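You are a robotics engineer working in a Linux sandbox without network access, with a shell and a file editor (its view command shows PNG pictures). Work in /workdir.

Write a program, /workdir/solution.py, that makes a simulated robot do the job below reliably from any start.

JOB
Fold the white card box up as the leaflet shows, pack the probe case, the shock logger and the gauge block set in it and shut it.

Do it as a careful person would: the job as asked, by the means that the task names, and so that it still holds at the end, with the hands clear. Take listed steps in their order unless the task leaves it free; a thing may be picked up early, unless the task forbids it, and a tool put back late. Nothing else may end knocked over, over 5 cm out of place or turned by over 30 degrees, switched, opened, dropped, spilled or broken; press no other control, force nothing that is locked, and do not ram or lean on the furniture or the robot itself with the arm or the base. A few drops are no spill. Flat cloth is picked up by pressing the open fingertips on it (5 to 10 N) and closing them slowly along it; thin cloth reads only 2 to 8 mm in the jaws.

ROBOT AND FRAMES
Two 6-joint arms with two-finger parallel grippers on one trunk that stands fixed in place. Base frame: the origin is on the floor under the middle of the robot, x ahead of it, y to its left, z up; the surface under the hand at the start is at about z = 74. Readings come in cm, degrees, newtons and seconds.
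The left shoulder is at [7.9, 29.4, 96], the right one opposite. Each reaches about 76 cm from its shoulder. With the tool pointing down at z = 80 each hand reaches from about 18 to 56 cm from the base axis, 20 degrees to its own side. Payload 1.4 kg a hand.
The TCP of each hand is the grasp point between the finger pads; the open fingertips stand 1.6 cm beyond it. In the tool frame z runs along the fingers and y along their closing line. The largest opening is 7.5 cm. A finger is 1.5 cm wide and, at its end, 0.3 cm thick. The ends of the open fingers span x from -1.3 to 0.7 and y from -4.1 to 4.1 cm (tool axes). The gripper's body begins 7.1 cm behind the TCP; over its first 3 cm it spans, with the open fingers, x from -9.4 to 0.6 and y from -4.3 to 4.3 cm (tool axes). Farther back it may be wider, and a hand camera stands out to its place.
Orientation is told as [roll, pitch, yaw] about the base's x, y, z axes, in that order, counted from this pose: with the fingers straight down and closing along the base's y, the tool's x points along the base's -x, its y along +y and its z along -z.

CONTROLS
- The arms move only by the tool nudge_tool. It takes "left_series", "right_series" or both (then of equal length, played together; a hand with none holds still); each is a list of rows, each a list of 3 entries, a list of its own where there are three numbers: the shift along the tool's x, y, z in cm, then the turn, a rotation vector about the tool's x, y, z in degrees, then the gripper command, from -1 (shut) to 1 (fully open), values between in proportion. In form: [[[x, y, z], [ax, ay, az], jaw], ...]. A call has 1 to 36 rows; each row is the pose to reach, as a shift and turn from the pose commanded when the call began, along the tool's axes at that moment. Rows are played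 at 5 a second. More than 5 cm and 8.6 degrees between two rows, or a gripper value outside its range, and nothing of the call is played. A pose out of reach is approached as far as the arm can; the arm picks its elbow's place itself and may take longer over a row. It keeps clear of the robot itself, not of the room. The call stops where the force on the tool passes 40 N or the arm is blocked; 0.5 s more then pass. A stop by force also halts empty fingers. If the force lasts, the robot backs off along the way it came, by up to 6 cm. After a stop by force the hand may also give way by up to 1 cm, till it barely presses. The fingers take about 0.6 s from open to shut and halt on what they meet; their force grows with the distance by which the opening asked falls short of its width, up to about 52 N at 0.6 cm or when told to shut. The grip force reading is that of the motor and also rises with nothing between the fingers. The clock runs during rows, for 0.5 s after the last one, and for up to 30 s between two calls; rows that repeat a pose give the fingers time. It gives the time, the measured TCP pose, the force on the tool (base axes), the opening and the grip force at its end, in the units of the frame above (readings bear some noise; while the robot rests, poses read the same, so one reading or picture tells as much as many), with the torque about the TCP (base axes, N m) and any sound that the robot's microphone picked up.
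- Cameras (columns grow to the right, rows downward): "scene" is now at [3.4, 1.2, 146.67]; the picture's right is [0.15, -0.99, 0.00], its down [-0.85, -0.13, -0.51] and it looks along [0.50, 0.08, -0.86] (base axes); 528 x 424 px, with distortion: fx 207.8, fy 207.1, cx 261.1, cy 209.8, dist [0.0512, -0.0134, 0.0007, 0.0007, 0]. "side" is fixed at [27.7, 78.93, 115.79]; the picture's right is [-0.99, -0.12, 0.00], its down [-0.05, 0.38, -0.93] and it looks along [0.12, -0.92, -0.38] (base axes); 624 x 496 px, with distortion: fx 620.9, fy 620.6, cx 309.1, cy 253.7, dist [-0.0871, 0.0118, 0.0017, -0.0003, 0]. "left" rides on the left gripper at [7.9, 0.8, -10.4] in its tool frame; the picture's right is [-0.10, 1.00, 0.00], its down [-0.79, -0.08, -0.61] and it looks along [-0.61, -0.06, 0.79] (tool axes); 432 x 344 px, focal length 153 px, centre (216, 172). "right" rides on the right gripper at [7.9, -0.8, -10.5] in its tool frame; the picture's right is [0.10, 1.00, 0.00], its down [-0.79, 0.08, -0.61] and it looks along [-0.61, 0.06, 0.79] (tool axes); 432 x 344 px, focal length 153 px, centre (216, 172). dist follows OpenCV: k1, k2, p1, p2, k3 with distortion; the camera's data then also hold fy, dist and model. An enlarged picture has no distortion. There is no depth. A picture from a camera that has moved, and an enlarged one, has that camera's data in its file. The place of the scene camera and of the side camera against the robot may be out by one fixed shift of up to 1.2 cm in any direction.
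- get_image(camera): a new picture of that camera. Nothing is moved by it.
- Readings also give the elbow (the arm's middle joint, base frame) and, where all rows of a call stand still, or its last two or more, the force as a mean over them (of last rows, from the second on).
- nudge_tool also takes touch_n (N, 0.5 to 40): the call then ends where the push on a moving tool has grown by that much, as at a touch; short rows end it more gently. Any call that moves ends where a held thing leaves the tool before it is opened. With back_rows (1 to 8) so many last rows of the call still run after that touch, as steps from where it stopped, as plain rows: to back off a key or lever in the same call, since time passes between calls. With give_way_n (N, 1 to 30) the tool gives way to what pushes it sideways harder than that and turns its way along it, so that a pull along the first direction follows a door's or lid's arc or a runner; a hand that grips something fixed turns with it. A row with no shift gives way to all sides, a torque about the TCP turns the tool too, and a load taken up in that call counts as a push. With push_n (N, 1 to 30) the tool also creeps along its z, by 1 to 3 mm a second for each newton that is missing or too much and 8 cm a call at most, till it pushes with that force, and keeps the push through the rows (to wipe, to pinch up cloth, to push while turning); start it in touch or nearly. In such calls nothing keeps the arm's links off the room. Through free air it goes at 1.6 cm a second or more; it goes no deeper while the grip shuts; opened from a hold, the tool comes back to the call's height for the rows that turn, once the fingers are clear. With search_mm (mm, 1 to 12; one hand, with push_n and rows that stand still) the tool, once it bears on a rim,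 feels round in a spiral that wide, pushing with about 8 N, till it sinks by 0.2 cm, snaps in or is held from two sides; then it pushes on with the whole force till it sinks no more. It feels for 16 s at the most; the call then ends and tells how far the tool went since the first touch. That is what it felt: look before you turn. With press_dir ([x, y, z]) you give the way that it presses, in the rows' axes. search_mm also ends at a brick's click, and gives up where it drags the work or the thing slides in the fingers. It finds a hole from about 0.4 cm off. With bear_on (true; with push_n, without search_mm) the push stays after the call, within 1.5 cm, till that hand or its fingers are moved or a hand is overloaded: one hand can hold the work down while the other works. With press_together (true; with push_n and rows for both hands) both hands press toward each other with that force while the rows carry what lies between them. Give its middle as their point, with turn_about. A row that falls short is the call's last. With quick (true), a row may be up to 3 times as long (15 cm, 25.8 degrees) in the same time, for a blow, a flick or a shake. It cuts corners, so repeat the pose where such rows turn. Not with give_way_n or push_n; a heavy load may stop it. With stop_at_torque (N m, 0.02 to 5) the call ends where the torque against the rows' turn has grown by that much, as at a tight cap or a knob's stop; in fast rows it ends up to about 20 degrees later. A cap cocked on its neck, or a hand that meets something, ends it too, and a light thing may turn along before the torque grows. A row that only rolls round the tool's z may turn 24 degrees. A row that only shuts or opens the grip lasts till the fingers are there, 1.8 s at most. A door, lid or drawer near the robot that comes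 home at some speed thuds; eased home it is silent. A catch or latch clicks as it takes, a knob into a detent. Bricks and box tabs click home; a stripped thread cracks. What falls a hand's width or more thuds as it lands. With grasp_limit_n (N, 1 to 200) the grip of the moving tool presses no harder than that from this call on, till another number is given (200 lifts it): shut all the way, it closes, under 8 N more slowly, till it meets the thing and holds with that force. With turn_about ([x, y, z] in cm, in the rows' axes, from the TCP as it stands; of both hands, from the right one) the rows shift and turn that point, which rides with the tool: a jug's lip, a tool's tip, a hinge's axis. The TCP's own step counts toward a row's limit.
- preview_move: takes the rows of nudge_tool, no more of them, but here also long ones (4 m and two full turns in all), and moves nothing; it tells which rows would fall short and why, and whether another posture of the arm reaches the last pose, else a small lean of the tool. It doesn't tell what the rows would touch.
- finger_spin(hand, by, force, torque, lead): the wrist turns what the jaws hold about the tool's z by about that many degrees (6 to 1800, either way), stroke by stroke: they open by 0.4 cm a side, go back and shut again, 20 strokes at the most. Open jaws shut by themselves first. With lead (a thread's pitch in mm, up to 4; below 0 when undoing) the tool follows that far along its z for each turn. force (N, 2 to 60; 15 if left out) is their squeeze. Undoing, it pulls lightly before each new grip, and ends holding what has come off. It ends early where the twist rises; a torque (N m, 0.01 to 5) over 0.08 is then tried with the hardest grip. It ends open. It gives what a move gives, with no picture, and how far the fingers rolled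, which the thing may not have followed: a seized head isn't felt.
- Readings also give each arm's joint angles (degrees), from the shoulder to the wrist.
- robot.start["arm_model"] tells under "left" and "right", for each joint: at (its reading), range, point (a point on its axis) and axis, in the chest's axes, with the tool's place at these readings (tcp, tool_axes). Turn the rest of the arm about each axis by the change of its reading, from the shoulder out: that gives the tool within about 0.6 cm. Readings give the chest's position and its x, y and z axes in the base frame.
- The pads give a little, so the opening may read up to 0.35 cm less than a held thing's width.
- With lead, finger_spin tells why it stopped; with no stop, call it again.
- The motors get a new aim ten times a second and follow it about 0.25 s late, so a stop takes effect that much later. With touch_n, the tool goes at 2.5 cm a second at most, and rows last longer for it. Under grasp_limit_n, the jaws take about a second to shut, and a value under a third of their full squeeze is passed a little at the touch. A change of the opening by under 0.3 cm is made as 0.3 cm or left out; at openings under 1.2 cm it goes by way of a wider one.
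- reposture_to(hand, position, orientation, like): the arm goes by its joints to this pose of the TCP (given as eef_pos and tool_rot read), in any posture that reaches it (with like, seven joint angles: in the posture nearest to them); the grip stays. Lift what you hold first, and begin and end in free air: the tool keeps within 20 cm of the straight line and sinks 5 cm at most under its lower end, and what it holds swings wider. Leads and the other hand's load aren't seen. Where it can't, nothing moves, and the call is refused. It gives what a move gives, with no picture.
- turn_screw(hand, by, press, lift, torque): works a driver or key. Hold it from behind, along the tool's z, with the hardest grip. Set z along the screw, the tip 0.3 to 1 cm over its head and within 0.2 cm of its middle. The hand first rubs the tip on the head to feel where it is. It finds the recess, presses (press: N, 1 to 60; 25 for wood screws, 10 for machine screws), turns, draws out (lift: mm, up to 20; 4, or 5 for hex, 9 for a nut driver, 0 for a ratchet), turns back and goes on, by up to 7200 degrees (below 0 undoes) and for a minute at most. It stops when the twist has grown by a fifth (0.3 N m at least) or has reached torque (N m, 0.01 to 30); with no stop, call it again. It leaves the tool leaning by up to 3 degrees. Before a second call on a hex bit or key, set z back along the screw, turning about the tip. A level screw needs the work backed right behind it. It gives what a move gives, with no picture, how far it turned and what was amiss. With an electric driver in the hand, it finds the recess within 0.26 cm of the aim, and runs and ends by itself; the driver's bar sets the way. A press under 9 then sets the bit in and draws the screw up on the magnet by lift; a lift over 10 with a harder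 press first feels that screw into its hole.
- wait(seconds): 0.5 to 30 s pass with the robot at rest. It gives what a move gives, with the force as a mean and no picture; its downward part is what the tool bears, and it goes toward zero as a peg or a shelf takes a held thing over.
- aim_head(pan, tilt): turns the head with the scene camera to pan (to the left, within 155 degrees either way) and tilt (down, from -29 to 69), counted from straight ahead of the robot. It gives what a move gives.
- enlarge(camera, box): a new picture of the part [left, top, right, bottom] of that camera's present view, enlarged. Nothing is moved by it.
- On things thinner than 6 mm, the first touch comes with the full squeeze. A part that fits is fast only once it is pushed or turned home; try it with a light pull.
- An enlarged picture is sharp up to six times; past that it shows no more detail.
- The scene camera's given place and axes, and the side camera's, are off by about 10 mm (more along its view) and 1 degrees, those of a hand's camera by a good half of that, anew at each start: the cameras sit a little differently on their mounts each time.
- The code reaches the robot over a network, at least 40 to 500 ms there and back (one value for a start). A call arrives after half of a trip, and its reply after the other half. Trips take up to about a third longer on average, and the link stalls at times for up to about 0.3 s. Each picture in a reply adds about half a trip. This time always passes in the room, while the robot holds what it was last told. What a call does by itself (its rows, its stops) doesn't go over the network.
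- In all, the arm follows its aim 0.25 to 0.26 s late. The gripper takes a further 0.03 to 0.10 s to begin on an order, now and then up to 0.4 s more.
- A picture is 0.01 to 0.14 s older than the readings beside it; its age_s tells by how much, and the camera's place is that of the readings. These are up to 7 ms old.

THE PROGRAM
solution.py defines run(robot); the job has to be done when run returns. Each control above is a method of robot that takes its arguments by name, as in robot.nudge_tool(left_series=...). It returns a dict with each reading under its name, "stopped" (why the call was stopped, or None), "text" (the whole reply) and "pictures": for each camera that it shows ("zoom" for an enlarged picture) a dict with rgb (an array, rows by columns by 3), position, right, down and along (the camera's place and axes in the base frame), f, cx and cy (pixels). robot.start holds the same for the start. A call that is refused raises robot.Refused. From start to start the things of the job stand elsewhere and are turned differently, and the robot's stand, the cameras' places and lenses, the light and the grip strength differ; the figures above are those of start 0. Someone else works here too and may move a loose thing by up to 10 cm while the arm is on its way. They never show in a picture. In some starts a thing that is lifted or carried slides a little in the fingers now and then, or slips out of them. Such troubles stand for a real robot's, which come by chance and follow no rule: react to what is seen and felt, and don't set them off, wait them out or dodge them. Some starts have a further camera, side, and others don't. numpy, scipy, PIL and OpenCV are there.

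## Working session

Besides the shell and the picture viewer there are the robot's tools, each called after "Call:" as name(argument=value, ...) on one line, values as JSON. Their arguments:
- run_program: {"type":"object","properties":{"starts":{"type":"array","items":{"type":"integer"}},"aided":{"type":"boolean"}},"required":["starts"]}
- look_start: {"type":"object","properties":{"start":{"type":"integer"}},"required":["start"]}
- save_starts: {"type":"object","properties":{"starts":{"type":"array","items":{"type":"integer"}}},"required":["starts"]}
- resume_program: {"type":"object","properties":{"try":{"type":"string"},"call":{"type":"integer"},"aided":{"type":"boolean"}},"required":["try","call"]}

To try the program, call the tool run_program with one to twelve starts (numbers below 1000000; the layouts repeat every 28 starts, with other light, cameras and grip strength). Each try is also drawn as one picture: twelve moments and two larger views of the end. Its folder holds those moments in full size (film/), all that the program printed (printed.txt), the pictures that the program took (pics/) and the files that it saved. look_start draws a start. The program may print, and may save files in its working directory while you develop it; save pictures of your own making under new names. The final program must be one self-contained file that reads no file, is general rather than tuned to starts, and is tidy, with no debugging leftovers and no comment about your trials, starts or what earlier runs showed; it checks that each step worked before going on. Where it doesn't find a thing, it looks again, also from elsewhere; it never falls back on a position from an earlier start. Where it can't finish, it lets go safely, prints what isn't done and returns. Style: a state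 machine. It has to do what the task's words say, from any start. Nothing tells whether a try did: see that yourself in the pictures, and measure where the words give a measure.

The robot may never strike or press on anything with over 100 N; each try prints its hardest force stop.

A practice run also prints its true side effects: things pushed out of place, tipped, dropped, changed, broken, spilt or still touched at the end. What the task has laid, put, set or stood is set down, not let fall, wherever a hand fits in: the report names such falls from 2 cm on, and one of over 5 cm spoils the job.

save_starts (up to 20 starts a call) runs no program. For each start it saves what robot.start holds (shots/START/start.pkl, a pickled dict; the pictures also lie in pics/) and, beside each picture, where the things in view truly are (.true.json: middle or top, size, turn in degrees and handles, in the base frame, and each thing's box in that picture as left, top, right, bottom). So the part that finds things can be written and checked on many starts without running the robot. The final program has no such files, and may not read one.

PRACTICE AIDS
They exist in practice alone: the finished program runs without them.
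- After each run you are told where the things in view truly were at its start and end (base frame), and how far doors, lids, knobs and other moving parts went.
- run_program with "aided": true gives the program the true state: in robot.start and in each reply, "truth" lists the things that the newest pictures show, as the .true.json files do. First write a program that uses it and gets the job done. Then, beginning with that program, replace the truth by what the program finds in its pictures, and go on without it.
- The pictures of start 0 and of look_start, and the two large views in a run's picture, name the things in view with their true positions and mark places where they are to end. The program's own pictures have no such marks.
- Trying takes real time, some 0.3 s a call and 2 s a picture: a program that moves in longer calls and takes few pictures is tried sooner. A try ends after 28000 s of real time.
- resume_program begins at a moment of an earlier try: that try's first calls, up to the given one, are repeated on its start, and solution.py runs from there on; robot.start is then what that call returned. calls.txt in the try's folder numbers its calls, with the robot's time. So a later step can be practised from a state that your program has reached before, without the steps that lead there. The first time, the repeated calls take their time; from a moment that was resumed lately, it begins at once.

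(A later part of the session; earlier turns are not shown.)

Call:
run_program(starts=[84,86,92,95,96,99,100,101,102,103,105,108], aided=true)

```text
start 84: the program ran to its end; ended at 1213 s after 522 calls; force stops 0; side effects: none; picture: runs/096_start84/film.png
truly, at the start (base frame, cm): white card box middle [39.1, -13.5, 74.1], turned 180.0 degrees; probe case middle [40.9, 23.1, 75.4], turned -91.0 degrees; white card box inside top [39.1, -13.7, 74.3], turned 180.0 degrees; shock logger middle [33.2, 22.9, 75.4], turned -84.0 degrees; gauge block set middle [48.6, 23.4, 75.3], turned -86.0 degrees; white card box right front ear middle [27.6, -2.6, 74.1], turned to -0.0 degrees (shut 90.0, open 0.0); white card box right side middle [27.5, -13.4, 74.1], turned to 0.0 degrees (shut 90.0, open 0.0); white card box front wall middle [39.2, -2.9, 74.1], turned to -0.0 degrees (shut 90.0, open 0.0); white card box wall top middle [39.2, -0.1, 74.1], turned to -0.0 degrees (shut 90.0, open 0.0); white card box inner wall middle [39.2, 2.7, 74.1], turned to 0.0 degrees (shut 90.0, open 0.0); white card box right back ear middle [27.4, -24.0, 74.1], turned to 0.0 degrees (shut 90.0, open 0.0); goods tray middle [40.9, 23.1, 74.5], turned -88.0 degrees; white card box left front ear middle [50.8, -2.8, 74.1], turned to -0.0 degrees (shut 90.0, open 0.0); white card box back wall middle [39.0, -24.1, 74.1], turned to -0.0 degrees (shut 90.0, open 0.0); white card box left side middle [50.7, -13.6, 74.1], turned to 0.0 degrees (shut 90.0, open 0.0); white card box right lid wing middle [28.3, -34.4, 74.1], turned to 0.0 degrees (shut 90.0, open 0.0)
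truly, at the end (base frame, cm): white card box middle [41.1, -11.5, 74.1], turned -177.0 degrees; probe case middle [47.1, -12.0, 75.3], turned -86.0 degrees; white card box inside top [41.1, -11.7, 74.3], turned -177.0 degrees; shock logger middle [42.0, -11.6, 75.3], turned -87.0 degrees; gauge block set middle [36.0, -11.7, 75.2], turned -88.0 degrees; goods tray middle [40.9, 23.1, 74.5], turned -88.0 degrees
truly, parts that move: white card box right front ear turns from 90 (shut) to 0 (open) degrees: -0 at the start, -28.9 to 154.8 on the way, 89.6 at the end; white card box right side turns from 90 (shut) to 0 (open) degrees: 0 at the start, 0 to 148.6 on the way, 89.6 at the end; white card box front wall turns from 90 (shut) to 0 (open) degrees: -0 at the start, -0.2 to 90.5 on the way, 89.4 at the end; white card box wall top turns from 90 (shut) to 0 (open) degrees: -0 at the start, -0.3 to 98.1 on the way, 85.2 at the end; white card box inner wall turns from 90 (shut) to 0 (open) degrees: 0 at the start, -0.2 to 99.9 on the way, 93.9 at the end; white card box right back ear turns from 90 (shut) to 0 (open) degrees: 0 at the start, -29.5 to 152.5 on the way, 89.9 at the end; white card box left front ear turns from 90 (shut) to 0 (open) degrees: -0 at the start, -41 to 153.1 on the way, 89.6 at the end; white card box back wall turns from 90 (shut) to 0 (open) degrees: -0 at the start, -0.2 to 90.5 on the way, 87.6 at the end
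The box is folded, packed and shut.

start 86: the program ran to its end; ended at 1120 s after 561 calls; force stops 0; side effects: none; picture: runs/096_start86/film.png
truly, at the start (base frame, cm): white card box middle [42.7, -17.7, 74.1], turned 163.0 degrees; probe case middle [36.5, 15.1, 75.4], turned 69.0 degrees; white card box inside top [42.6, -17.9, 74.3], turned 163.0 degrees; shock logger middle [43.8, 12.6, 75.4], turned 76.0 degrees; gauge block set middle [29.2, 17.5, 75.3], turned 74.0 degrees; goods tray middle [36.5, 15.1, 74.5], turned 72.0 degrees; white card box right side middle [31.6, -14.3, 74.1], turned to 0.0 degrees (shut 90.0, open 0.0); white card box right back ear middle [28.4, -24.4, 74.1], turned to 0.0 degrees (shut 90.0, open 0.0); white card box back wall middle [39.5, -27.9, 74.1], turned to -0.0 degrees (shut 90.0, open 0.0); white card box right front ear middle [34.8, -4.0, 74.1], turned to -0.0 degrees (shut 90.0, open 0.0); white card box front wall middle [45.8, -7.6, 74.1], turned to -0.0 degrees (shut 90.0, open 0.0); white card box wall top middle [46.7, -4.9, 74.1], turned to -0.0 degrees (shut 90.0, open 0.0); white card box left side middle [53.8, -21.2, 74.1], turned to 0.0 degrees (shut 90.0, open 0.0); white card box inner wall middle [47.5, -2.3, 74.1], turned to 0.0 degrees (shut 90.0, open 0.0); white card box right lid wing middle [26.3, -34.7, 74.1], turned to 0.0 degrees (shut 90.0, open 0.0); white card box lid middle [36.5, -37.5, 74.1], turned to 0.0 degrees (shut 90.0, open 0.0)
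truly, at the end (base frame, cm): white card box middle [43.8, -10.1, 74.1], turned -178.0 degrees; probe case middle [49.8, -11.0, 75.3], turned 91.0 degrees; white card box inside top [43.8, -10.2, 74.3], turned -178.0 degrees; shock logger middle [44.7, -9.9, 75.3], turned 92.0 degrees; gauge block set middle [38.9, -9.6, 75.2], turned 92.0 degrees; goods tray middle [36.5, 15.1, 74.5], turned 72.0 degrees
truly, parts that move: white card box right side turns from 90 (shut) to 0 (open) degrees: 0 at the start, 0 to 148.5 on the way, 89.6 at the end; white card box right back ear turns from 90 (shut) to 0 (open) degrees: 0 at the start, -29 to 156.1 on the way, 92.2 at the end; white card box back wall turns from 90 (shut) to 0 (open) degrees: -0 at the start, -0.7 to 90.6 on the way, 89.5 at the end; white card box right front ear turns from 90 (shut) to 0 (open) degrees: -0 at the start, -28.5 to 150.8 on the way, 89.6 at the end; white card box front wall turns from 90 (shut) to 0 (open) degrees: -0 at the start, -0.1 to 90.5 on the way, 89.5 at the end; white card box wall top turns from 90 (shut) to 0 (open) degrees: -0 at the start, -0.2 to 98 on the way, 81.9 at the end; white card box left side turns from 90 (shut) to 0 (open) degrees: 0 at the start, 0 to 150.4 on the way, 88.8 at the end; white card box inner wall turns from 90 (shut) to 0 (open) degrees: 0 at the start, -1.1 to 109.8 on the way, 97.2 at the end
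The box is folded, packed and shut.

start 92: the program ran to its end; ended at 1334 s after 631 calls; force stops 0; side effects: none; picture: runs/096_start92/film.png
truly, at the start (base frame, cm): white card box middle [50.6, -22.5, 74.1], turned 169.0 degrees; probe case middle [48.4, 9.7, 75.4], turned 98.0 degrees; white card box inside top [50.6, -22.6, 74.3], turned 169.0 degrees; shock logger middle [55.9, 11.2, 75.4], turned 105.0 degrees; gauge block set middle [40.8, 8.3, 75.3], turned 103.0 degrees; white card box right side middle [39.2, -20.3, 74.1], turned to 0.0 degrees (shut 90.0, open 0.0); white card box right back ear middle [37.3, -30.7, 74.1], turned to 0.0 degrees (shut 90.0, open 0.0); white card box right front ear middle [41.2, -9.8, 74.1], turned to -0.0 degrees (shut 90.0, open 0.0); white card box back wall middle [48.6, -32.9, 74.1], turned to -0.0 degrees (shut 90.0, open 0.0); white card box right lid wing middle [36.3, -41.2, 74.1], turned to 0.0 degrees (shut 90.0, open 0.0); white card box front wall middle [52.6, -12.0, 74.1], turned to -0.0 degrees (shut 90.0, open 0.0); white card box wall top middle [53.1, -9.3, 74.1], turned to -0.0 degrees (shut 90.0, open 0.0); white card box lid middle [46.8, -42.8, 74.1], turned to 0.0 degrees (shut 90.0, open 0.0); white card box inner wall middle [53.6, -6.6, 74.1], turned to -0.0 degrees (shut 90.0, open 0.0); white card box left side middle [62.0, -24.6, 74.1], turned to 0.0 degrees (shut 90.0, open 0.0); white card box left back ear middle [60.1, -35.0, 74.1], turned to 0.0 degrees (shut 90.0, open 0.0)
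truly, at the end (base frame, cm): white card box middle [41.9, -11.4, 74.1], turned 179.0 degrees; probe case middle [47.5, -12.1, 75.3], turned 89.0 degrees; white card box inside top [41.9, -11.6, 74.3], turned 179.0 degrees; shock logger middle [42.8, -11.2, 75.3], turned 89.0 degrees; gauge block set middle [37.3, -10.7, 75.2], turned 90.0 degrees
truly, parts that move: white card box right side turns from 90 (shut) to 0 (open) degrees: 0 at the start, 0 to 149.7 on the way, 89.6 at the end; white card box right back ear turns from 90 (shut) to 0 (open) degrees: 0 at the start, -33.5 to 151.3 on the way, 89.4 at the end; white card box right front ear turns from 90 (shut) to 0 (open) degrees: -0 at the start, -33 to 155.7 on the way, 89.6 at the end; white card box back wall turns from 90 (shut) to 0 (open) degrees: -0 at the start, -0.9 to 90.5 on the way, 87.4 at the end; white card box right lid wing turns from 90 (shut) to 0 (open) degrees: 0 at the start, 0 to 154.9 on the way, 91.3 at the end; white card box front wall turns from 90 (shut) to 0 (open) degrees: -0 at the start, -5.5 to 90.7 on the way, 89.5 at the end; white card box wall top turns from 90 (shut) to 0 (open) degrees: -0 at the start, -0.3 to 98.1 on the way, 82.9 at the end; white card box lid turns from 90 (shut) to 0 (open) degrees: 0 at the start, -0.2 to 92.5 on the way, 92.5 at the end
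The box is folded, packed and shut.

start 95: the program ran to its end; ended at 1272 s after 598 calls; force stops 0; side effects: none; picture: runs/096_start95/film.png
truly, at the start (base frame, cm): white card box middle [36.8, -19.6, 74.1], turned -170.0 degrees; probe case middle [46.9, 12.1, 75.4], turned 95.0 degrees; white card box inside top [36.8, -19.7, 74.3], turned -170.0 degrees; shock logger middle [54.6, 13.1, 75.4], turned 102.0 degrees; gauge block set middle [39.3, 11.0, 75.3], turned 100.0 degrees; white card box front wall middle [34.9, -9.1, 74.1], turned to -0.0 degrees (shut 90.0, open 0.0); white card box right front ear middle [23.5, -11.0, 74.1], turned to -0.0 degrees (shut 90.0, open 0.0); white card box right side middle [25.3, -21.6, 74.1], turned to 0.0 degrees (shut 90.0, open 0.0); white card box wall top middle [34.4, -6.4, 74.1], turned to -0.0 degrees (shut 90.0, open 0.0); white card box inner wall middle [33.9, -3.7, 74.1], turned to 0.0 degrees (shut 90.0, open 0.0); white card box left front ear middle [46.3, -6.9, 74.1], turned to -0.0 degrees (shut 90.0, open 0.0); white card box back wall middle [38.6, -30.0, 74.1], turned to -0.0 degrees (shut 90.0, open 0.0); white card box right back ear middle [27.2, -32.0, 74.1], turned to 0.0 degrees (shut 90.0, open 0.0); white card box left side middle [48.2, -17.5, 74.1], turned to 0.0 degrees (shut 90.0, open 0.0); white card box left back ear middle [50.1, -27.9, 74.1], turned to 0.0 degrees (shut 90.0, open 0.0); white card box lid middle [40.4, -40.0, 74.1], turned to 0.0 degrees (shut 90.0, open 0.0)
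truly, at the end (base frame, cm): white card box middle [43.1, -9.8, 74.1], turned 180.0 degrees; probe case middle [48.5, -10.5, 75.3], turned 90.0 degrees; white card box inside top [43.1, -10.0, 74.3], turned 180.0 degrees; shock logger middle [43.7, -9.7, 75.3], turned 90.0 degrees; gauge block set middle [38.1, -9.5, 75.2], turned 90.0 degrees
truly, parts that move: white card box front wall turns from 90 (shut) to 0 (open) degrees: -0 at the start, -0.1 to 90.5 on the way, 89.4 at the end; white card box right front ear turns from 90 (shut) to 0 (open) degrees: -0 at the start, -28.8 to 148.9 on the way, 89.6 at the end; white card box right side turns from 90 (shut) to 0 (open) degrees: 0 at the start, 0 to 148.6 on the way, 89.6 at the end; white card box wall top turns from 90 (shut) to 0 (open) degrees: -0 at the start, -0.2 to 97.7 on the way, 84.4 at the end; white card box inner wall turns from 90 (shut) to 0 (open) degrees: 0 at the start, -0.8 to 107.1 on the way, 94.8 at the end; white card box left front ear turns from 90 (shut) to 0 (open) degrees: -0 at the start, -42.5 to 151.1 on the way, 89.6 at the end; white card box back wall turns from 90 (shut) to 0 (open) degrees: -0 at the start, -0.8 to 90.5 on the way, 87.6 at the end; white card box right back ear turns from 90 (shut) to 0 (open) degrees: 0 at the start, -29.4 to 151.9 on the way, 90.1 at the end
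The box is folded, packed and shut.

start 96: the program ran to its end; ended at 1281 s after 535 calls; force stops 1, the hardest at 40 N; side effects: none; picture: runs/096_start96/film.png
truly, at the start (base frame, cm): white card box middle [39.9, -6.8, 74.1], turned 165.0 degrees; probe case middle [47.3, 26.3, 75.4], turned 174.0 degrees; white card box inside top [39.9, -7.0, 74.3], turned 165.0 degrees; shock logger middle [47.7, 34.0, 75.4], turned -179.0 degrees; gauge block set middle [47.0, 18.6, 75.3], turned 179.0 degrees; white card box right side middle [28.7, -3.8, 74.1], turned to 0.0 degrees (shut 90.0, open 0.0); white card box right back ear middle [25.9, -14.0, 74.1], turned to 0.0 degrees (shut 90.0, open 0.0); white card box right front ear middle [31.6, 6.6, 74.1], turned to -0.0 degrees (shut 90.0, open 0.0); goods tray middle [47.3, 26.3, 74.5], turned 177.0 degrees; white card box back wall middle [37.1, -17.1, 74.1], turned to -0.0 degrees (shut 90.0, open 0.0); white card box inner wall middle [44.2, 8.7, 74.1], turned to 0.0 degrees (shut 90.0, open 0.0); white card box front wall middle [42.7, 3.4, 74.1], turned to -0.0 degrees (shut 90.0, open 0.0); white card box wall top middle [43.5, 6.1, 74.1], turned to -0.0 degrees (shut 90.0, open 0.0); white card box right lid wing middle [24.1, -24.3, 74.1], turned to 0.0 degrees (shut 90.0, open 0.0); white card box lid middle [34.4, -26.8, 74.1], turned to 0.0 degrees (shut 90.0, open 0.0); white card box left side middle [51.1, -9.9, 74.1], turned to 0.0 degrees (shut 90.0, open 0.0)
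truly, at the end (base frame, cm): white card box middle [43.4, -9.5, 74.1], turned -178.0 degrees; probe case middle [48.9, -10.1, 75.3], turned 93.0 degrees; white card box inside top [43.4, -9.7, 74.3], turned -178.0 degrees; shock logger middle [44.1, -9.3, 75.3], turned 92.0 degrees; gauge block set middle [38.5, -9.0, 75.2], turned 93.0 degrees; goods tray middle [47.3, 26.3, 74.5], turned 177.0 degrees
truly, parts that move: white card box right side turns from 90 (shut) to 0 (open) degrees: 0 at the start, 0 to 148.6 on the way, 89.6 at the end; white card box right back ear turns from 90 (shut) to 0 (open) degrees: 0 at the start, -29.1 to 153.9 on the way, 90.4 at the end; white card box right front ear turns from 90 (shut) to 0 (open) degrees: -0 at the start, -28.6 to 153.3 on the way, 89.6 at the end; white card box back wall turns from 90 (shut) to 0 (open) degrees: -0 at the start, -0.3 to 90.6 on the way, 87.6 at the end; white card box inner wall turns from 90 (shut) to 0 (open) degrees: 0 at the start, -1.2 to 109 on the way, 95.4 at the end; white card box front wall turns from 90 (shut) to 0 (open) degrees: -0 at the start, -0.1 to 90.6 on the way, 89.4 at the end; white card box wall top turns from 90 (shut) to 0 (open) degrees: -0 at the start, -0.3 to 97.8 on the way, 83.8 at the end; white card box right lid wing turns from 90 (shut) to 0 (open) degrees: 0 at the start, 0 to 154.6 on the way, 91.3 at the end
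The box is folded, packed and shut.

start 99: the program ran to its end; ended at 1175 s after 532 calls; force stops 0; side effects: none; picture: runs/096_start99/film.png
truly, at the start (base frame, cm): white card box middle [42.9, -13.9, 74.1], turned 169.0 degrees; probe case middle [54.1, 21.4, 75.4], turned 84.0 degrees; white card box inside top [42.9, -14.0, 74.3], turned 169.0 degrees; shock logger middle [61.8, 21.0, 75.4], turned 91.0 degrees; gauge block set middle [46.4, 21.8, 75.3], turned 89.0 degrees; white card box right side middle [31.5, -11.6, 74.1], turned to 0.0 degrees (shut 90.0, open 0.0); white card box right back ear middle [29.5, -22.0, 74.1], turned to 0.0 degrees (shut 90.0, open 0.0); white card box right front ear middle [33.6, -1.1, 74.1], turned to -0.0 degrees (shut 90.0, open 0.0); white card box back wall middle [40.9, -24.3, 74.1], turned to -0.0 degrees (shut 90.0, open 0.0); white card box front wall middle [45.0, -3.4, 74.1], turned to -0.0 degrees (shut 90.0, open 0.0); white card box wall top middle [45.5, -0.7, 74.1], turned to -0.0 degrees (shut 90.0, open 0.0); white card box right lid wing middle [28.5, -32.5, 74.1], turned to 0.0 degrees (shut 90.0, open 0.0); white card box inner wall middle [46.0, 2.0, 74.1], turned to 0.0 degrees (shut 90.0, open 0.0); white card box lid middle [38.9, -34.2, 74.1], turned to 0.0 degrees (shut 90.0, open 0.0); white card box left side middle [54.3, -16.1, 74.1], turned to 0.0 degrees (shut 90.0, open 0.0); white card box left back ear middle [52.3, -26.5, 74.1], turned to 0.0 degrees (shut 90.0, open 0.0)
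truly, at the end (base frame, cm): white card box middle [42.1, -11.2, 74.1], turned 178.0 degrees; probe case middle [47.4, -12.1, 75.3], turned 88.0 degrees; white card box inside top [42.1, -11.4, 74.3], turned 178.0 degrees; shock logger middle [42.8, -11.5, 75.3], turned 86.0 degrees; gauge block set middle [37.4, -11.2, 75.2], turned 88.0 degrees
truly, parts that move: white card box right side turns from 90 (shut) to 0 (open) degrees: 0 at the start, 0 to 148.5 on the way, 89.6 at the end; white card box right back ear turns from 90 (shut) to 0 (open) degrees: 0 at the start, -29.1 to 152.6 on the way, 90 at the end; white card box right front ear turns from 90 (shut) to 0 (open) degrees: -0 at the start, -28.6 to 152.6 on the way, 89.6 at the end; white card box back wall turns from 90 (shut) to 0 (open) degrees: -0 at the start, -0.5 to 90.5 on the way, 87.6 at the end; white card box front wall turns from 90 (shut) to 0 (open) degrees: -0 at the start, -0.2 to 90.5 on the way, 89.4 at the end; white card box wall top turns from 90 (shut) to 0 (open) degrees: -0 at the start, -0.3 to 97.4 on the way, 83.5 at the end; white card box right lid wing turns from 90 (shut) to 0 (open) degrees: 0 at the start, 0 to 159.9 on the way, 94 at the end; white card box inner wall turns from 90 (shut) to 0 (open) degrees: 0 at the start, -1.4 to 105.2 on the way, 95.6 at the end
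The box is folded, packed and shut.

start 100: the program ran to its end; ended at 1229 s after 593 calls; force stops 0; side effects: none; picture: runs/096_start100/film.png
truly, at the start (base frame, cm): white card box middle [32.5, -22.8, 74.1], turned -174.0 degrees; probe case middle [31.3, 12.7, 75.4], turned -97.0 degrees; white card box inside top [32.6, -23.0, 74.3], turned -174.0 degrees; shock logger middle [23.6, 13.2, 75.4], turned -90.0 degrees; gauge block set middle [39.0, 12.2, 75.3], turned -92.0 degrees; goods tray middle [31.3, 12.7, 74.5], turned -94.0 degrees; white card box left side middle [44.1, -21.7, 74.1], turned to 0.0 degrees (shut 90.0, open 0.0); white card box back wall middle [33.6, -33.4, 74.1], turned to -0.0 degrees (shut 90.0, open 0.0); white card box left back ear middle [45.1, -32.2, 74.1], turned to 0.0 degrees (shut 90.0, open 0.0); white card box front wall middle [31.5, -12.2, 74.1], turned to -0.0 degrees (shut 90.0, open 0.0); white card box left front ear middle [43.0, -11.0, 74.1], turned to -0.0 degrees (shut 90.0, open 0.0); white card box wall top middle [31.2, -9.4, 74.1], turned to -0.0 degrees (shut 90.0, open 0.0); white card box right side middle [21.0, -23.9, 74.1], turned to 0.0 degrees (shut 90.0, open 0.0); white card box inner wall middle [31.0, -6.7, 74.1], turned to 0.0 degrees (shut 90.0, open 0.0); leaflet middle [63.8, -24.5, 87.3], turned -105.0 degrees; white card box right back ear middle [22.0, -34.4, 74.1], turned to 0.0 degrees (shut 90.0, open 0.0)
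truly, at the end (base frame, cm): white card box middle [39.8, -8.7, 74.1], turned -179.0 degrees; probe case middle [45.4, -9.5, 75.3], turned -89.0 degrees; white card box inside top [39.8, -8.9, 74.3], turned -179.0 degrees; shock logger middle [40.7, -8.6, 75.3], turned -89.0 degrees; gauge block set middle [35.1, -8.7, 75.2], turned -89.0 degrees; goods tray middle [31.3, 12.7, 74.5], turned -94.0 degrees
truly, parts that move: white card box left side turns from 90 (shut) to 0 (open) degrees: 0 at the start, 0 to 153.5 on the way, 89.8 at the end; white card box back wall turns from 90 (shut) to 0 (open) degrees: -0 at the start, -0.5 to 90.5 on the way, 87.6 at the end; white card box left back ear turns from 90 (shut) to 0 (open) degrees: 0 at the start, -46.8 to 151.8 on the way, 90.3 at the end; white card box front wall turns from 90 (shut) to 0 (open) degrees: -0 at the start, -0.6 to 90.6 on the way, 89.5 at the end; white card box left front ear turns from 90 (shut) to 0 (open) degrees: -0 at the start, -46.4 to 156.4 on the way, 89.6 at the end; white card box wall top turns from 90 (shut) to 0 (open) degrees: -0 at the start, -0.4 to 98.2 on the way, 82.2 at the end; white card box right side turns from 90 (shut) to 0 (open) degrees: 0 at the start, 0 to 148.4 on the way, 89.6 at the end; white card box inner wall turns from 90 (shut) to 0 (open) degrees: 0 at the start, -0.4 to 109.3 on the way, 96.9 at the end
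The box is folded, packed and shut.

start 101: the program ran to its end; ended at 1249 s after 611 calls; force stops 2, the hardest at 40 N; side effects: none; picture: runs/096_start101/film.png
truly, at the start (base frame, cm): white card box middle [43.5, -19.4, 74.1], turned 169.0 degrees; probe case middle [40.0, 10.8, 75.4], turned -84.0 degrees; white card box inside top [43.5, -19.5, 74.3], turned 169.0 degrees; shock logger middle [32.4, 9.6, 75.4], turned -77.0 degrees; gauge block set middle [47.6, 12.0, 75.3], turned -79.0 degrees; goods tray middle [40.0, 10.8, 74.5], turned -81.0 degrees; white card box right side middle [32.1, -17.2, 74.1], turned to 0.0 degrees (shut 90.0, open 0.0); white card box right back ear middle [30.1, -27.6, 74.1], turned to 0.0 degrees (shut 90.0, open 0.0); white card box right front ear middle [34.1, -6.6, 74.1], turned to -0.0 degrees (shut 90.0, open 0.0); white card box inner wall middle [46.5, -3.5, 74.1], turned to 0.0 degrees (shut 90.0, open 0.0); white card box back wall middle [41.5, -29.8, 74.1], turned to -0.0 degrees (shut 90.0, open 0.0); white card box wall top middle [46.0, -6.2, 74.1], turned to -0.0 degrees (shut 90.0, open 0.0); white card box front wall middle [45.4, -8.9, 74.1], turned to -0.0 degrees (shut 90.0, open 0.0); white card box right lid wing middle [29.2, -38.1, 74.1], turned to 0.0 degrees (shut 90.0, open 0.0); white card box lid middle [39.6, -39.7, 74.1], turned to 0.0 degrees (shut 90.0, open 0.0); white card box left side middle [54.9, -21.5, 74.1], turned to 0.0 degrees (shut 90.0, open 0.0)
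truly, at the end (base frame, cm): white card box middle [41.6, -10.9, 74.1], turned 178.0 degrees; probe case middle [47.3, -11.8, 75.3], turned -92.0 degrees; white card box inside top [41.6, -11.1, 74.3], turned 178.0 degrees; shock logger middle [42.3, -11.0, 75.3], turned -92.0 degrees; gauge block set middle [36.9, -10.3, 75.2], turned -92.0 degrees
truly, parts that move: white card box right side turns from 90 (shut) to 0 (open) degrees: 0 at the start, 0 to 148.5 on the way, 89.6 at the end; white card box right back ear turns from 90 (shut) to 0 (open) degrees: 0 at the start, -28.9 to 151.5 on the way, 89.4 at the end; white card box right front ear turns from 90 (shut) to 0 (open) degrees: -0 at the start, -28.4 to 149.4 on the way, 89.6 at the end; white card box inner wall turns from 90 (shut) to 0 (open) degrees: 0 at the start, -1.5 to 103.1 on the way, 96 at the end; white card box back wall turns from 90 (shut) to 0 (open) degrees: -0 at the start, -0.8 to 90.5 on the way, 87.6 at the end; white card box wall top turns from 90 (shut) to 0 (open) degrees: -0 at the start, -0.3 to 97.6 on the way, 83.2 at the end; white card box front wall turns from 90 (shut) to 0 (open) degrees: -0 at the start, -1.6 to 90.6 on the way, 89.5 at the end; white card box right lid wing turns from 90 (shut) to 0 (open) degrees: 0 at the start, 0 to 155.6 on the way, 91.5 at the end
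Could not fold front ears: the front ear- springs back.
The box is folded, packed and shut.

start 102: the program ran to its end; ended at 1089 s after 527 calls; force stops 0; side effects: none; picture: runs/096_start102/film.png
truly, at the start (base frame, cm): white card box middle [41.5, -14.2, 74.1], turned -150.0 degrees; probe case middle [47.4, 23.0, 75.4], turned -100.0 degrees; white card box inside top [41.5, -14.3, 74.3], turned -150.0 degrees; shock logger middle [39.8, 23.9, 75.4], turned -93.0 degrees; gauge block set middle [55.1, 22.0, 75.3], turned -95.0 degrees; white card box front wall middle [36.2, -4.9, 74.1], turned to -0.0 degrees (shut 90.0, open 0.0); white card box wall top middle [34.8, -2.5, 74.1], turned to -0.0 degrees (shut 90.0, open 0.0); white card box right front ear middle [26.1, -10.6, 74.1], turned to -0.0 degrees (shut 90.0, open 0.0); white card box inner wall middle [33.4, -0.1, 74.1], turned to 0.0 degrees (shut 90.0, open 0.0); white card box right side middle [31.4, -19.9, 74.1], turned to 0.0 degrees (shut 90.0, open 0.0); goods tray middle [47.4, 23.0, 74.5], turned -97.0 degrees; white card box left front ear middle [46.2, 0.9, 74.1], turned to -0.0 degrees (shut 90.0, open 0.0); white card box left side middle [51.5, -8.4, 74.1], turned to 0.0 degrees (shut 90.0, open 0.0); white card box back wall middle [46.7, -23.4, 74.1], turned to -0.0 degrees (shut 90.0, open 0.0); white card box right back ear middle [36.7, -29.1, 74.1], turned to 0.0 degrees (shut 90.0, open 0.0); white card box left back ear middle [56.8, -17.6, 74.1], turned to 0.0 degrees (shut 90.0, open 0.0)
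truly, at the end (base frame, cm): white card box middle [40.4, -12.2, 74.1], turned 179.0 degrees; probe case middle [45.8, -12.8, 75.3], turned -91.0 degrees; white card box inside top [40.4, -12.3, 74.3], turned 179.0 degrees; shock logger middle [41.1, -11.7, 75.3], turned -91.0 degrees; gauge block set middle [35.3, -11.7, 75.2], turned -91.0 degrees; goods tray middle [47.4, 23.0, 74.5], turned -97.0 degrees
truly, parts that move: white card box front wall turns from 90 (shut) to 0 (open) degrees: -0 at the start, -0.5 to 90.5 on the way, 89.4 at the end; white card box wall top turns from 90 (shut) to 0 (open) degrees: -0 at the start, -0.3 to 98 on the way, 84.4 at the end; white card box right front ear turns from 90 (shut) to 0 (open) degrees: -0 at the start, -31.2 to 149.3 on the way, 89.6 at the end; white card box inner wall turns from 90 (shut) to 0 (open) degrees: 0 at the start, 0 to 100 on the way, 94.8 at the end; white card box right side turns from 90 (shut) to 0 (open) degrees: 0 at the start, 0 to 149.2 on the way, 89.6 at the end; white card box left front ear turns from 90 (shut) to 0 (open) degrees: -0 at the start, -47 to 151.3 on the way, 89.6 at the end; white card box left side turns from 90 (shut) to 0 (open) degrees: 0 at the start, 0 to 153.7 on the way, 89.6 at the end; white card box back wall turns from 90 (shut) to 0 (open) degrees: -0 at the start, -0.1 to 90.6 on the way, 87.6 at the end
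The box is folded, packed and shut.

start 103: the program ran to its end; ended at 1322 s after 604 calls; force stops 1, the hardest at 40 N; side effects: none; picture: runs/096_start103/film.png
truly, at the start (base frame, cm): white card box middle [34.5, -22.2, 74.1], turned -162.0 degrees; probe case middle [36.3, 11.8, 75.4], turned 94.0 degrees; white card box inside top [34.6, -22.3, 74.3], turned -162.0 degrees; shock logger middle [43.9, 12.8, 75.4], turned 101.0 degrees; gauge block set middle [28.7, 10.9, 75.3], turned 99.0 degrees; white card box front wall middle [31.3, -12.1, 74.1], turned to -0.0 degrees (shut 90.0, open 0.0); white card box wall top middle [30.5, -9.4, 74.1], turned to -0.0 degrees (shut 90.0, open 0.0); white card box inner wall middle [29.6, -6.8, 74.1], turned to 0.0 degrees (shut 90.0, open 0.0); white card box right front ear middle [20.2, -15.5, 74.1], turned to -0.0 degrees (shut 90.0, open 0.0); white card box left front ear middle [42.3, -8.4, 74.1], turned to -0.0 degrees (shut 90.0, open 0.0); goods tray middle [36.3, 11.8, 74.5], turned 97.0 degrees; white card box right side middle [23.5, -25.7, 74.1], turned to 0.0 degrees (shut 90.0, open 0.0); white card box left side middle [45.6, -18.7, 74.1], turned to 0.0 degrees (shut 90.0, open 0.0); white card box back wall middle [37.8, -32.3, 74.1], turned to -0.0 degrees (shut 90.0, open 0.0); white card box right back ear middle [26.7, -35.8, 74.1], turned to 0.0 degrees (shut 90.0, open 0.0); white card box left back ear middle [48.8, -28.7, 74.1], turned to 0.0 degrees (shut 90.0, open 0.0)
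truly, at the end (base frame, cm): white card box middle [40.5, -11.5, 74.1], turned 177.0 degrees; probe case middle [46.2, -12.7, 75.3], turned 87.0 degrees; white card box inside top [40.5, -11.7, 74.3], turned 177.0 degrees; shock logger middle [41.3, -11.3, 75.3], turned 87.0 degrees; gauge block set middle [35.7, -10.1, 75.2], turned 86.0 degrees; goods tray middle [36.3, 11.8, 74.5], turned 97.0 degrees
truly, parts that move: white card box front wall turns from 90 (shut) to 0 (open) degrees: -0 at the start, -0.2 to 90.6 on the way, 89.5 at the end; white card box wall top turns from 90 (shut) to 0 (open) degrees: -0 at the start, -0.3 to 97.5 on the way, 82.6 at the end; white card box inner wall turns from 90 (shut) to 0 (open) degrees: 0 at the start, -1.4 to 110.3 on the way, 96.5 at the end; white card box right front ear turns from 90 (shut) to 0 (open) degrees: -0 at the start, -29.2 to 151.8 on the way, 89.6 at the end; white card box left front ear turns from 90 (shut) to 0 (open) degrees: -0 at the start, -70.9 to 154.3 on the way, 89.6 at the end; white card box right side turns from 90 (shut) to 0 (open) degrees: 0 at the start, 0 to 148.7 on the way, 89.6 at the end; white card box left side turns from 90 (shut) to 0 (open) degrees: 0 at the start, 0 to 160.7 on the way, 89.6 at the end; white card box back wall turns from 90 (shut) to 0 (open) degrees: -0 at the start, -0.7 to 90.5 on the way, 87.5 at the end
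The box is folded, packed and shut.

start 105: the program ran to its end; ended at 1307 s after 586 calls; force stops 0; side effects: none; picture: runs/096_start105/film.png
truly, at the start (base frame, cm): white card box middle [37.4, -18.6, 74.1], turned 149.0 degrees; probe case middle [34.2, 13.3, 75.4], turned -84.0 degrees; white card box inside top [37.3, -18.7, 74.3], turned 149.0 degrees; shock logger middle [26.6, 12.2, 75.4], turned -77.0 degrees; gauge block set middle [41.8, 14.5, 75.3], turned -79.0 degrees; goods tray middle [34.2, 13.3, 74.5], turned -81.0 degrees; white card box right side middle [27.5, -12.6, 74.1], turned to 0.0 degrees (shut 90.0, open 0.0); white card box right back ear middle [22.0, -21.6, 74.1], turned to 0.0 degrees (shut 90.0, open 0.0); white card box back wall middle [31.9, -27.7, 74.1], turned to -0.0 degrees (shut 90.0, open 0.0); white card box right front ear middle [33.0, -3.4, 74.1], turned to -0.0 degrees (shut 90.0, open 0.0); white card box right lid wing middle [17.5, -31.1, 74.1], turned to 0.0 degrees (shut 90.0, open 0.0); white card box front wall middle [42.9, -9.5, 74.1], turned to -0.0 degrees (shut 90.0, open 0.0); white card box lid middle [26.7, -36.3, 74.1], turned to 0.0 degrees (shut 90.0, open 0.0); white card box inner wall middle [45.7, -4.7, 74.1], turned to 0.0 degrees (shut 90.0, open 0.0); white card box wall top middle [44.3, -7.1, 74.1], turned to -0.0 degrees (shut 90.0, open 0.0); white card box left side middle [47.4, -24.6, 74.1], turned to 0.0 degrees (shut 90.0, open 0.0)
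truly, at the end (base frame, cm): white card box middle [42.3, -10.3, 74.1], turned 180.0 degrees; probe case middle [48.0, -11.1, 75.3], turned -92.0 degrees; white card box inside top [42.3, -10.5, 74.3], turned 180.0 degrees; shock logger middle [43.3, -10.0, 75.3], turned -90.0 degrees; gauge block set middle [37.7, -9.6, 75.2], turned -91.0 degrees; goods tray middle [34.1, 13.3, 74.5], turned -81.0 degrees
truly, parts that move: white card box right side turns from 90 (shut) to 0 (open) degrees: 0 at the start, 0 to 147.5 on the way, 89.6 at the end; white card box right back ear turns from 90 (shut) to 0 (open) degrees: 0 at the start, -26.9 to 147.5 on the way, 89.4 at the end; white card box back wall turns from 90 (shut) to 0 (open) degrees: -0 at the start, -0.5 to 90.5 on the way, 87.6 at the end; white card box right front ear turns from 90 (shut) to 0 (open) degrees: -0 at the start, -26.5 to 150.2 on the way, 89.6 at the end; white card box right lid wing turns from 90 (shut) to 0 (open) degrees: 0 at the start, 0 to 155.4 on the way, 91.8 at the end; white card box front wall turns from 90 (shut) to 0 (open) degrees: -0 at the start, -0.1 to 90.8 on the way, 89.4 at the end; white card box lid turns from 90 (shut) to 0 (open) degrees: 0 at the start, -0.2 to 94.1 on the way, 94.1 at the end; white card box inner wall turns from 90 (shut) to 0 (open) degrees: 0 at the start, -1.2 to 105 on the way, 95.7 at the end
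The box is folded, packed and shut.

start 108: the program ran to its end; ended at 1091 s after 535 calls; force stops 0; side effects: none; picture: runs/096_start108/film.png
truly, at the start (base frame, cm): white card box middle [35.8, -12.7, 74.1], turned 156.0 degrees; probe case middle [34.5, 20.5, 75.4], turned -80.0 degrees; white card box inside top [35.8, -12.8, 74.3], turned 156.0 degrees; shock logger middle [27.0, 18.8, 75.4], turned -73.0 degrees; gauge block set middle [42.0, 22.3, 75.3], turned -75.0 degrees; white card box right side middle [25.2, -7.9, 74.1], turned to 0.0 degrees (shut 90.0, open 0.0); white card box right back ear middle [20.9, -17.6, 74.1], turned to 0.0 degrees (shut 90.0, open 0.0); white card box right front ear middle [29.6, 1.9, 74.1], turned to -0.0 degrees (shut 90.0, open 0.0); goods tray middle [34.5, 20.5, 74.5], turned -77.0 degrees; white card box back wall middle [31.5, -22.4, 74.1], turned to -0.0 degrees (shut 90.0, open 0.0); white card box front wall middle [40.2, -3.0, 74.1], turned to -0.0 degrees (shut 90.0, open 0.0); white card box wall top middle [41.3, -0.4, 74.1], turned to -0.0 degrees (shut 90.0, open 0.0); white card box inner wall middle [42.4, 2.1, 74.1], turned to 0.0 degrees (shut 90.0, open 0.0); white card box right lid wing middle [17.6, -27.5, 74.1], turned to 0.0 degrees (shut 90.0, open 0.0); white card box left side middle [46.4, -17.4, 74.1], turned to 0.0 degrees (shut 90.0, open 0.0); white card box lid middle [27.4, -31.6, 74.1], turned to 0.0 degrees (shut 90.0, open 0.0)
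truly, at the end (base frame, cm): white card box middle [44.4, -9.0, 74.1], turned -175.0 degrees; probe case middle [50.0, -9.3, 75.3], turned -83.0 degrees; white card box inside top [44.4, -9.1, 74.3], turned -175.0 degrees; shock logger middle [45.1, -8.7, 75.3], turned -85.0 degrees; gauge block set middle [39.6, -9.4, 75.2], turned -85.0 degrees; goods tray middle [34.5, 20.5, 74.5], turned -77.0 degrees
truly, parts that move: white card box right side turns from 90 (shut) to 0 (open) degrees: 0 at the start, 0 to 148.7 on the way, 89.5 at the end; white card box right back ear turns from 90 (shut) to 0 (open) degrees: 0 at the start, -29.6 to 149.6 on the way, 89.4 at the end; white card box right front ear turns from 90 (shut) to 0 (open) degrees: -0 at the start, -29 to 152.8 on the way, 89.6 at the end; white card box back wall turns from 90 (shut) to 0 (open) degrees: -0 at the start, -0.4 to 90.5 on the way, 87.5 at the end; white card box front wall turns from 90 (shut) to 0 (open) degrees: -0 at the start, -0.1 to 90.6 on the way, 89.5 at the end; white card box wall top turns from 90 (shut) to 0 (open) degrees: -0 at the start, -0.3 to 98.2 on the way, 82.4 at the end; white card box inner wall turns from 90 (shut) to 0 (open) degrees: 0 at the start, -1 to 106.3 on the way, 96.7 at the end; white card box right lid wing turns from 90 (shut) to 0 (open) degrees: 0 at the start, 0 to 154.2 on the way, 90.6 at the end
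The box is folded, packed and shut.
```

```bash
cd /workdir; cp -r src src_096; for r in runs/096_*; do echo -n "${r:9}: "; grep -A60 "checkpoint shut" $r/log.txt | grep -E "ajar|flap in|followed|lid down|tell|told|TROUBLE" | sed -E 's/.* (ajar|flap in|followed|lid down|tell [^:]*|told).* B=/\1 B=/; s/s\+=.*//; s/\([-0-9]+\)//g; s/w\+=.*//' | tr '\n' '|' | cut -c1-260; echo; done; grep -A45 "checkpoint fold_front_ears" runs/096_start101/log.txt | grep -v lag | sed -E 's/be\+=[^ ]* //; s/be-=.*//' | cut -c1-200
```

```text
start100: ajar B=90 L=61 fl=65 |flap in B=90 L=81 fl=107 |followed B=87 L=87 fl=106 |lid down B=88 L=94 fl=86 |tell [0.8  0.85] B=88? L=94 fl=86 |told B=88? L=94 fl=86 |

start101: ajar B=90 L=61 fl=69 |flap in B=88 L=84 fl=105 |followed B=87 L=88 fl=103 |lid down B=88 L=94 fl=86 |tell [0.94 0.94] B=88? L=94 fl=85 |told B=88? L=94 fl=85 |

start102: ajar B=91 L=62 fl=74 |flap in B=90 L=83 fl=108 |followed B=87 L=89 fl=90 |lid down B=89 L=93 fl=87 |tell [0.94 0.93] B=88? L=93 fl=87 |told B=88? L=93 fl=87 |

start103: ajar B=90 L=61 fl=72 |flap in B=89 L=82 fl=107 |followed B=87 L=88 fl=100 |lid down B=89 L=94 fl=86 |tell [0.95 0.95] B=88? L=94 fl=86 |told B=88? L=94 fl=86 |

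start105: ajar B=90 L=61 fl=70 |flap in B=90 L=78 fl=107 |followed B=87 L=87 fl=100 |lid down B=88 L=94 fl=86 |tell [0.88 0.91] B=88? L=94 fl=86 |told B=88? L=94 fl=86 |

start108: ajar B=90 L=61 fl=65 |flap in B=90 L=77 fl=107 |followed B=87 L=86 fl=102 |lid down B=89 L=93 fl=87 |tell [0.94 0.93] B=88? L=93 fl=86 |told B=88? L=93 fl=86 |

start84: ajar B=90 L=61 fl=70 |flap in B=89 L=82 fl=107 |followed B=87 L=88 fl=105 |lid down B=89 L=94 fl=86 |tell [0.92 0.94] B=88? L=94 fl=86 |told B=88? L=94 fl=86 |

start86: ajar B=91 L=59 fl=65 |flap in B=90 L=78 fl=107 |followed B=87 L=87 fl=97 |lid down B=90 L=93 fl=87 |tell [0.92 0.95] B=90? L=93 fl=87 |told B=90? L=93 fl=87 |

start92: ajar B=90 L=60 fl=70 |flap in B=89 L=83 fl=107 |followed B=87 L=88 fl=103 |lid down B=90 L=92 fl=88 |tell [0.95 0.95] B=87? L=92 fl=87 |told B=87? L=92 fl=87 |

start95: ajar B=90 L=60 fl=69 |flap in B=89 L=83 fl=106 |followed B=87 L=88 fl=102 |lid down B=89 L=93 fl=87 |tell [0.96 0.95] B=88? L=94 fl=86 |told B=88? L=94 fl=86 |

start96: ajar B=91 L=61 fl=66 |flap in B=89 L=83 fl=107 |followed B=87 L=88 fl=106 |lid down B=89 L=94 fl=86 |tell [0.89 0.92] B=88? L=94 fl=86 |told B=88? L=94 fl=86 |

start99: ajar B=90 L=61 fl=71 |flap in B=88 L=84 fl=105 |followed B=87 L=88 fl=103 |lid down B=89 L=93 fl=87 |tell [0.92 0.92] B=88? L=94 fl=86 |told B=88? L=94 fl=86 |

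== checkpoint fold_front_ears call 112 t 223 real 307
223 #112 place front ear+: [ 42.8 -18.9  79.2] 8.0 -> [ 40. -17.  84.] 4.0
231 #115 look r m0.93 box 43.4 -19.5 y79 t0 (-0.5 +0.6 +0)| s+=88 fe+=-12 s-=90 fe-=-20 
238 #119 look r m0.92 box 40.5 -18.0 y82 t0 (-0.6 +0.4 +1)| s+=88 fe+=-12 s-=90 fe-=-20 
238 #119 place front ear+: [ 39.9 -17.6  82.8] 4.6 -> [ 40. -17.  84.] 4.0
242 #121 look r m0.90 box 40.5 -18.0 y82 t0 (-0.6 +0.6 +1)| s+=88 fe+=-12 s-=90 fe-=-20 
243 #123 look r m0.72 box 40.5 -18.0 y82 t0 (-0.6 +0.6 +1)| s+=88 fe+=-12 s-=90 fe-=-20 
251 #126 look l m0.94 box 40.5 -18.0 y82 t0 (-0.7 +0.7 +2)| s+=88 fe+=-12 s-=90 fe-=-20? 
261 #129 front ear+: l [4.1 7.6 1.2] [4.1 7.6 1.2] w0.0 g44 F[-4 -5 -1] r [-5.1  3.7  0.5] [-4.9 -2.3  0.5] w6.0 g0 F[-2  0 18]  s+=85(89) fe+=149(-13) s-=90 fe-=-20 
277 #132 look l m0.93 box 40.5 -18.0 y82 t0 (-0.5 +0.5 +2)| s+=85 fe+=89(99) s-=90 fe-=-20 
277 #132 place front ear-: [ 40.  -17.5  83.8] 104.3 -> [ 37. -17.  84.] 2.9
288 #136 look r m0.90 box 40.5 -18.0 y82 t0 (-0.7 +0.4 +2)| s+=85 fe+=89(99) s-=90 fe-=-20 
296 #140 look r m0.95 box 37.6 -17.9 y82 t0 (-0.6 +0.5 +1)| s+=88 fe+=89(99) s-=90 fe-=-20 
296 #140 place front ear-: [ 37.  -17.4  83. ] 3.2 -> [ 37. -17.  84.] 2.9
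299 #142 look r m0.85 box 37.6 -17.9 y82 t0 (-0.6 +0.6 +1)| s+=88 fe+=89(99) s-=90 fe-=-20 
301 #144 look r m0.78 box 37.6 -17.9 y82 t0 (-0.6 +0.6 +1)| s+=88 fe+=89(99) s-=90 fe-=-20 
313 #150 look l m0.78 twice box 37.6 -17.9 y82 t0 (+0.6 -0.2 +1)| s+=88 fe+=89(99) s-=90 fe-=-20 
   >> #151 stopped in row 2 (left hand): the force on the tool passed its limit at 40 N (the readings are from after the stop); the commanded pose is now the measured one
317 #153 front ear-: l [12.6 -8.7  2. ] [12.6 -8.7  2. ] w0.0 g0 F[-4 -7 -1] r [-5.2  3.5  0.5] [-5.1 -2.5  0.5] w6.0 g1 F[-2  1 18]  s+=88 fe+=89(99) s-=88 fe-=-21 
334 #156 look l m0.87 box 38.0 -18.2 y79 t0 (-0.2 +0.5 +1)| s+=88 fe+=89(98) s-=78 fe-=-22 
339 #159 look l m0.80 box 38.0 -18.2 y79 t0 (-0.0 +0.4 +1)| s+=88 fe+=89(98) s-=78 fe-=-21 
349 #162 front ear-: l [  8.5 -10.7   3.4] [  8.5 -10.7   3.4] w0.0 g0 F[13  6  8] r [-5.3  3.4  0.5] [-5.  -2.5  0.5] w6.0 g0 F[-3  2 19]  s+=88 fe+=89(98) s-=76(80) fe-=3(-22) 
366 #165 look l m0.84 box 38.0 -18.1 y79 t0 (-1.0 +0.3 +1)| s+=88 fe+=89(97) s-=90 
372 #170 look l m0.84 twice box 38.0 -18.1 y79 t0 (+0.4 +0.3 +3)| s+=88 fe+=89(96) s-=90 fe-=3 
   >> #171 stopped in row 3 (left hand): the force on the tool passed its limit at 40 N (the readings are from after the stop); the commanded pose is now the measured one
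374 #173 front ear-: l [12.1 -8.7  5.1] [12.1 -8.7  5.1] w0.0 g0 F[0 0 0] r [-5.3  3.3  0.5] [-5.  -2.7  0.5] w6.0 g0 F[-1  0 16]  s+=88 fe+=89(96) s-=90 fe-=3 
392 #176 look l m0.88 box 37.9 -18.1 y79 t0 (-0.4 +0.1 +2)| s+=88 fe+=89(95) s-=90 fe-=3 
392 #177 TROUBLE the front ear- springs back: l [ 9.8 -6.2  9. ] [ 9.8 -6.2  9. ] w0.0 g0 F[2 5 0] r [-5.4  3.2  0.5] [-5.1 -2.8  0.5] w6.0 g0 F[-1  0 17]  s+=88 fe+=89(95) s-=90 fe-=3 
401 #182 survey [ 38.   -21.6   80.96] 0.62
407 #185 look r m0.89 box 37.7 -18.1 y79 t0 (-0.3 +0.4 +1)| s+=88 fe+=89(95) s-=90 fe-=3 
== again fold_front_ears
407 #185 place front ear-: [ 37.4 -17.7  80.4] 104.5 -> [ 35. -18.  81.] 3.3
411 #187 look r m0.96 box 37.7 -18.1 y79 t0 (-0.5 +0.5 +1)| s+=88 fe+=89(95) s-=90 fe-=3 
418 #191 look r m0.95 box 35.5 -18.4 y80 t0 (-0.6 +0.4 +1)| s+=88(91) fe+=89(95) s-=90 fe-=3 
418 #191 place front ear-: [ 34.9 -18.   80.6] 3.4 -> [ 35. -18.  81.] 3.3
421 #193 look r m0.77 box 35.5 -18.4 y80 t0 (-0.7 +0.4 +0)| s+=88(92) fe+=89(95) s-=90 fe-=3 
423 #195 look r m0.80 box 35.5 -18.4 y80 t0 (-0.7 +0.5 +1)| s+=88(92) fe+=89(95) s-=90 fe-=3 
431 #199 look l m0.77 box 35.5 -18.4 y80 t0 (-0.7 +0.4 +1)| s+=88(92) fe+=89(95) s-=90 fe-=3 
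441 #202 front ear-: l [ 4.2 -6.1  1.5] [ 4.2 -6.1  1.5] w0.0 g42 F[2 3 1] r [-5.2  3.8  0.6] [-5.1 -2.2  0.5] w6.0 g0 F[-3  0 19]  s+=88(92) fe+=89(95) s-=84(90) fe-=157(2) 
458 #205 look l m0.83 box 35.5 -18.4 y80 t0 (-0.6 +0.5 +1)| s+=88(91) fe+=89(95) s-=84(88) fe-=94(103) 
== checkpoint start_inner_wall call 206 t 462 real 685
```

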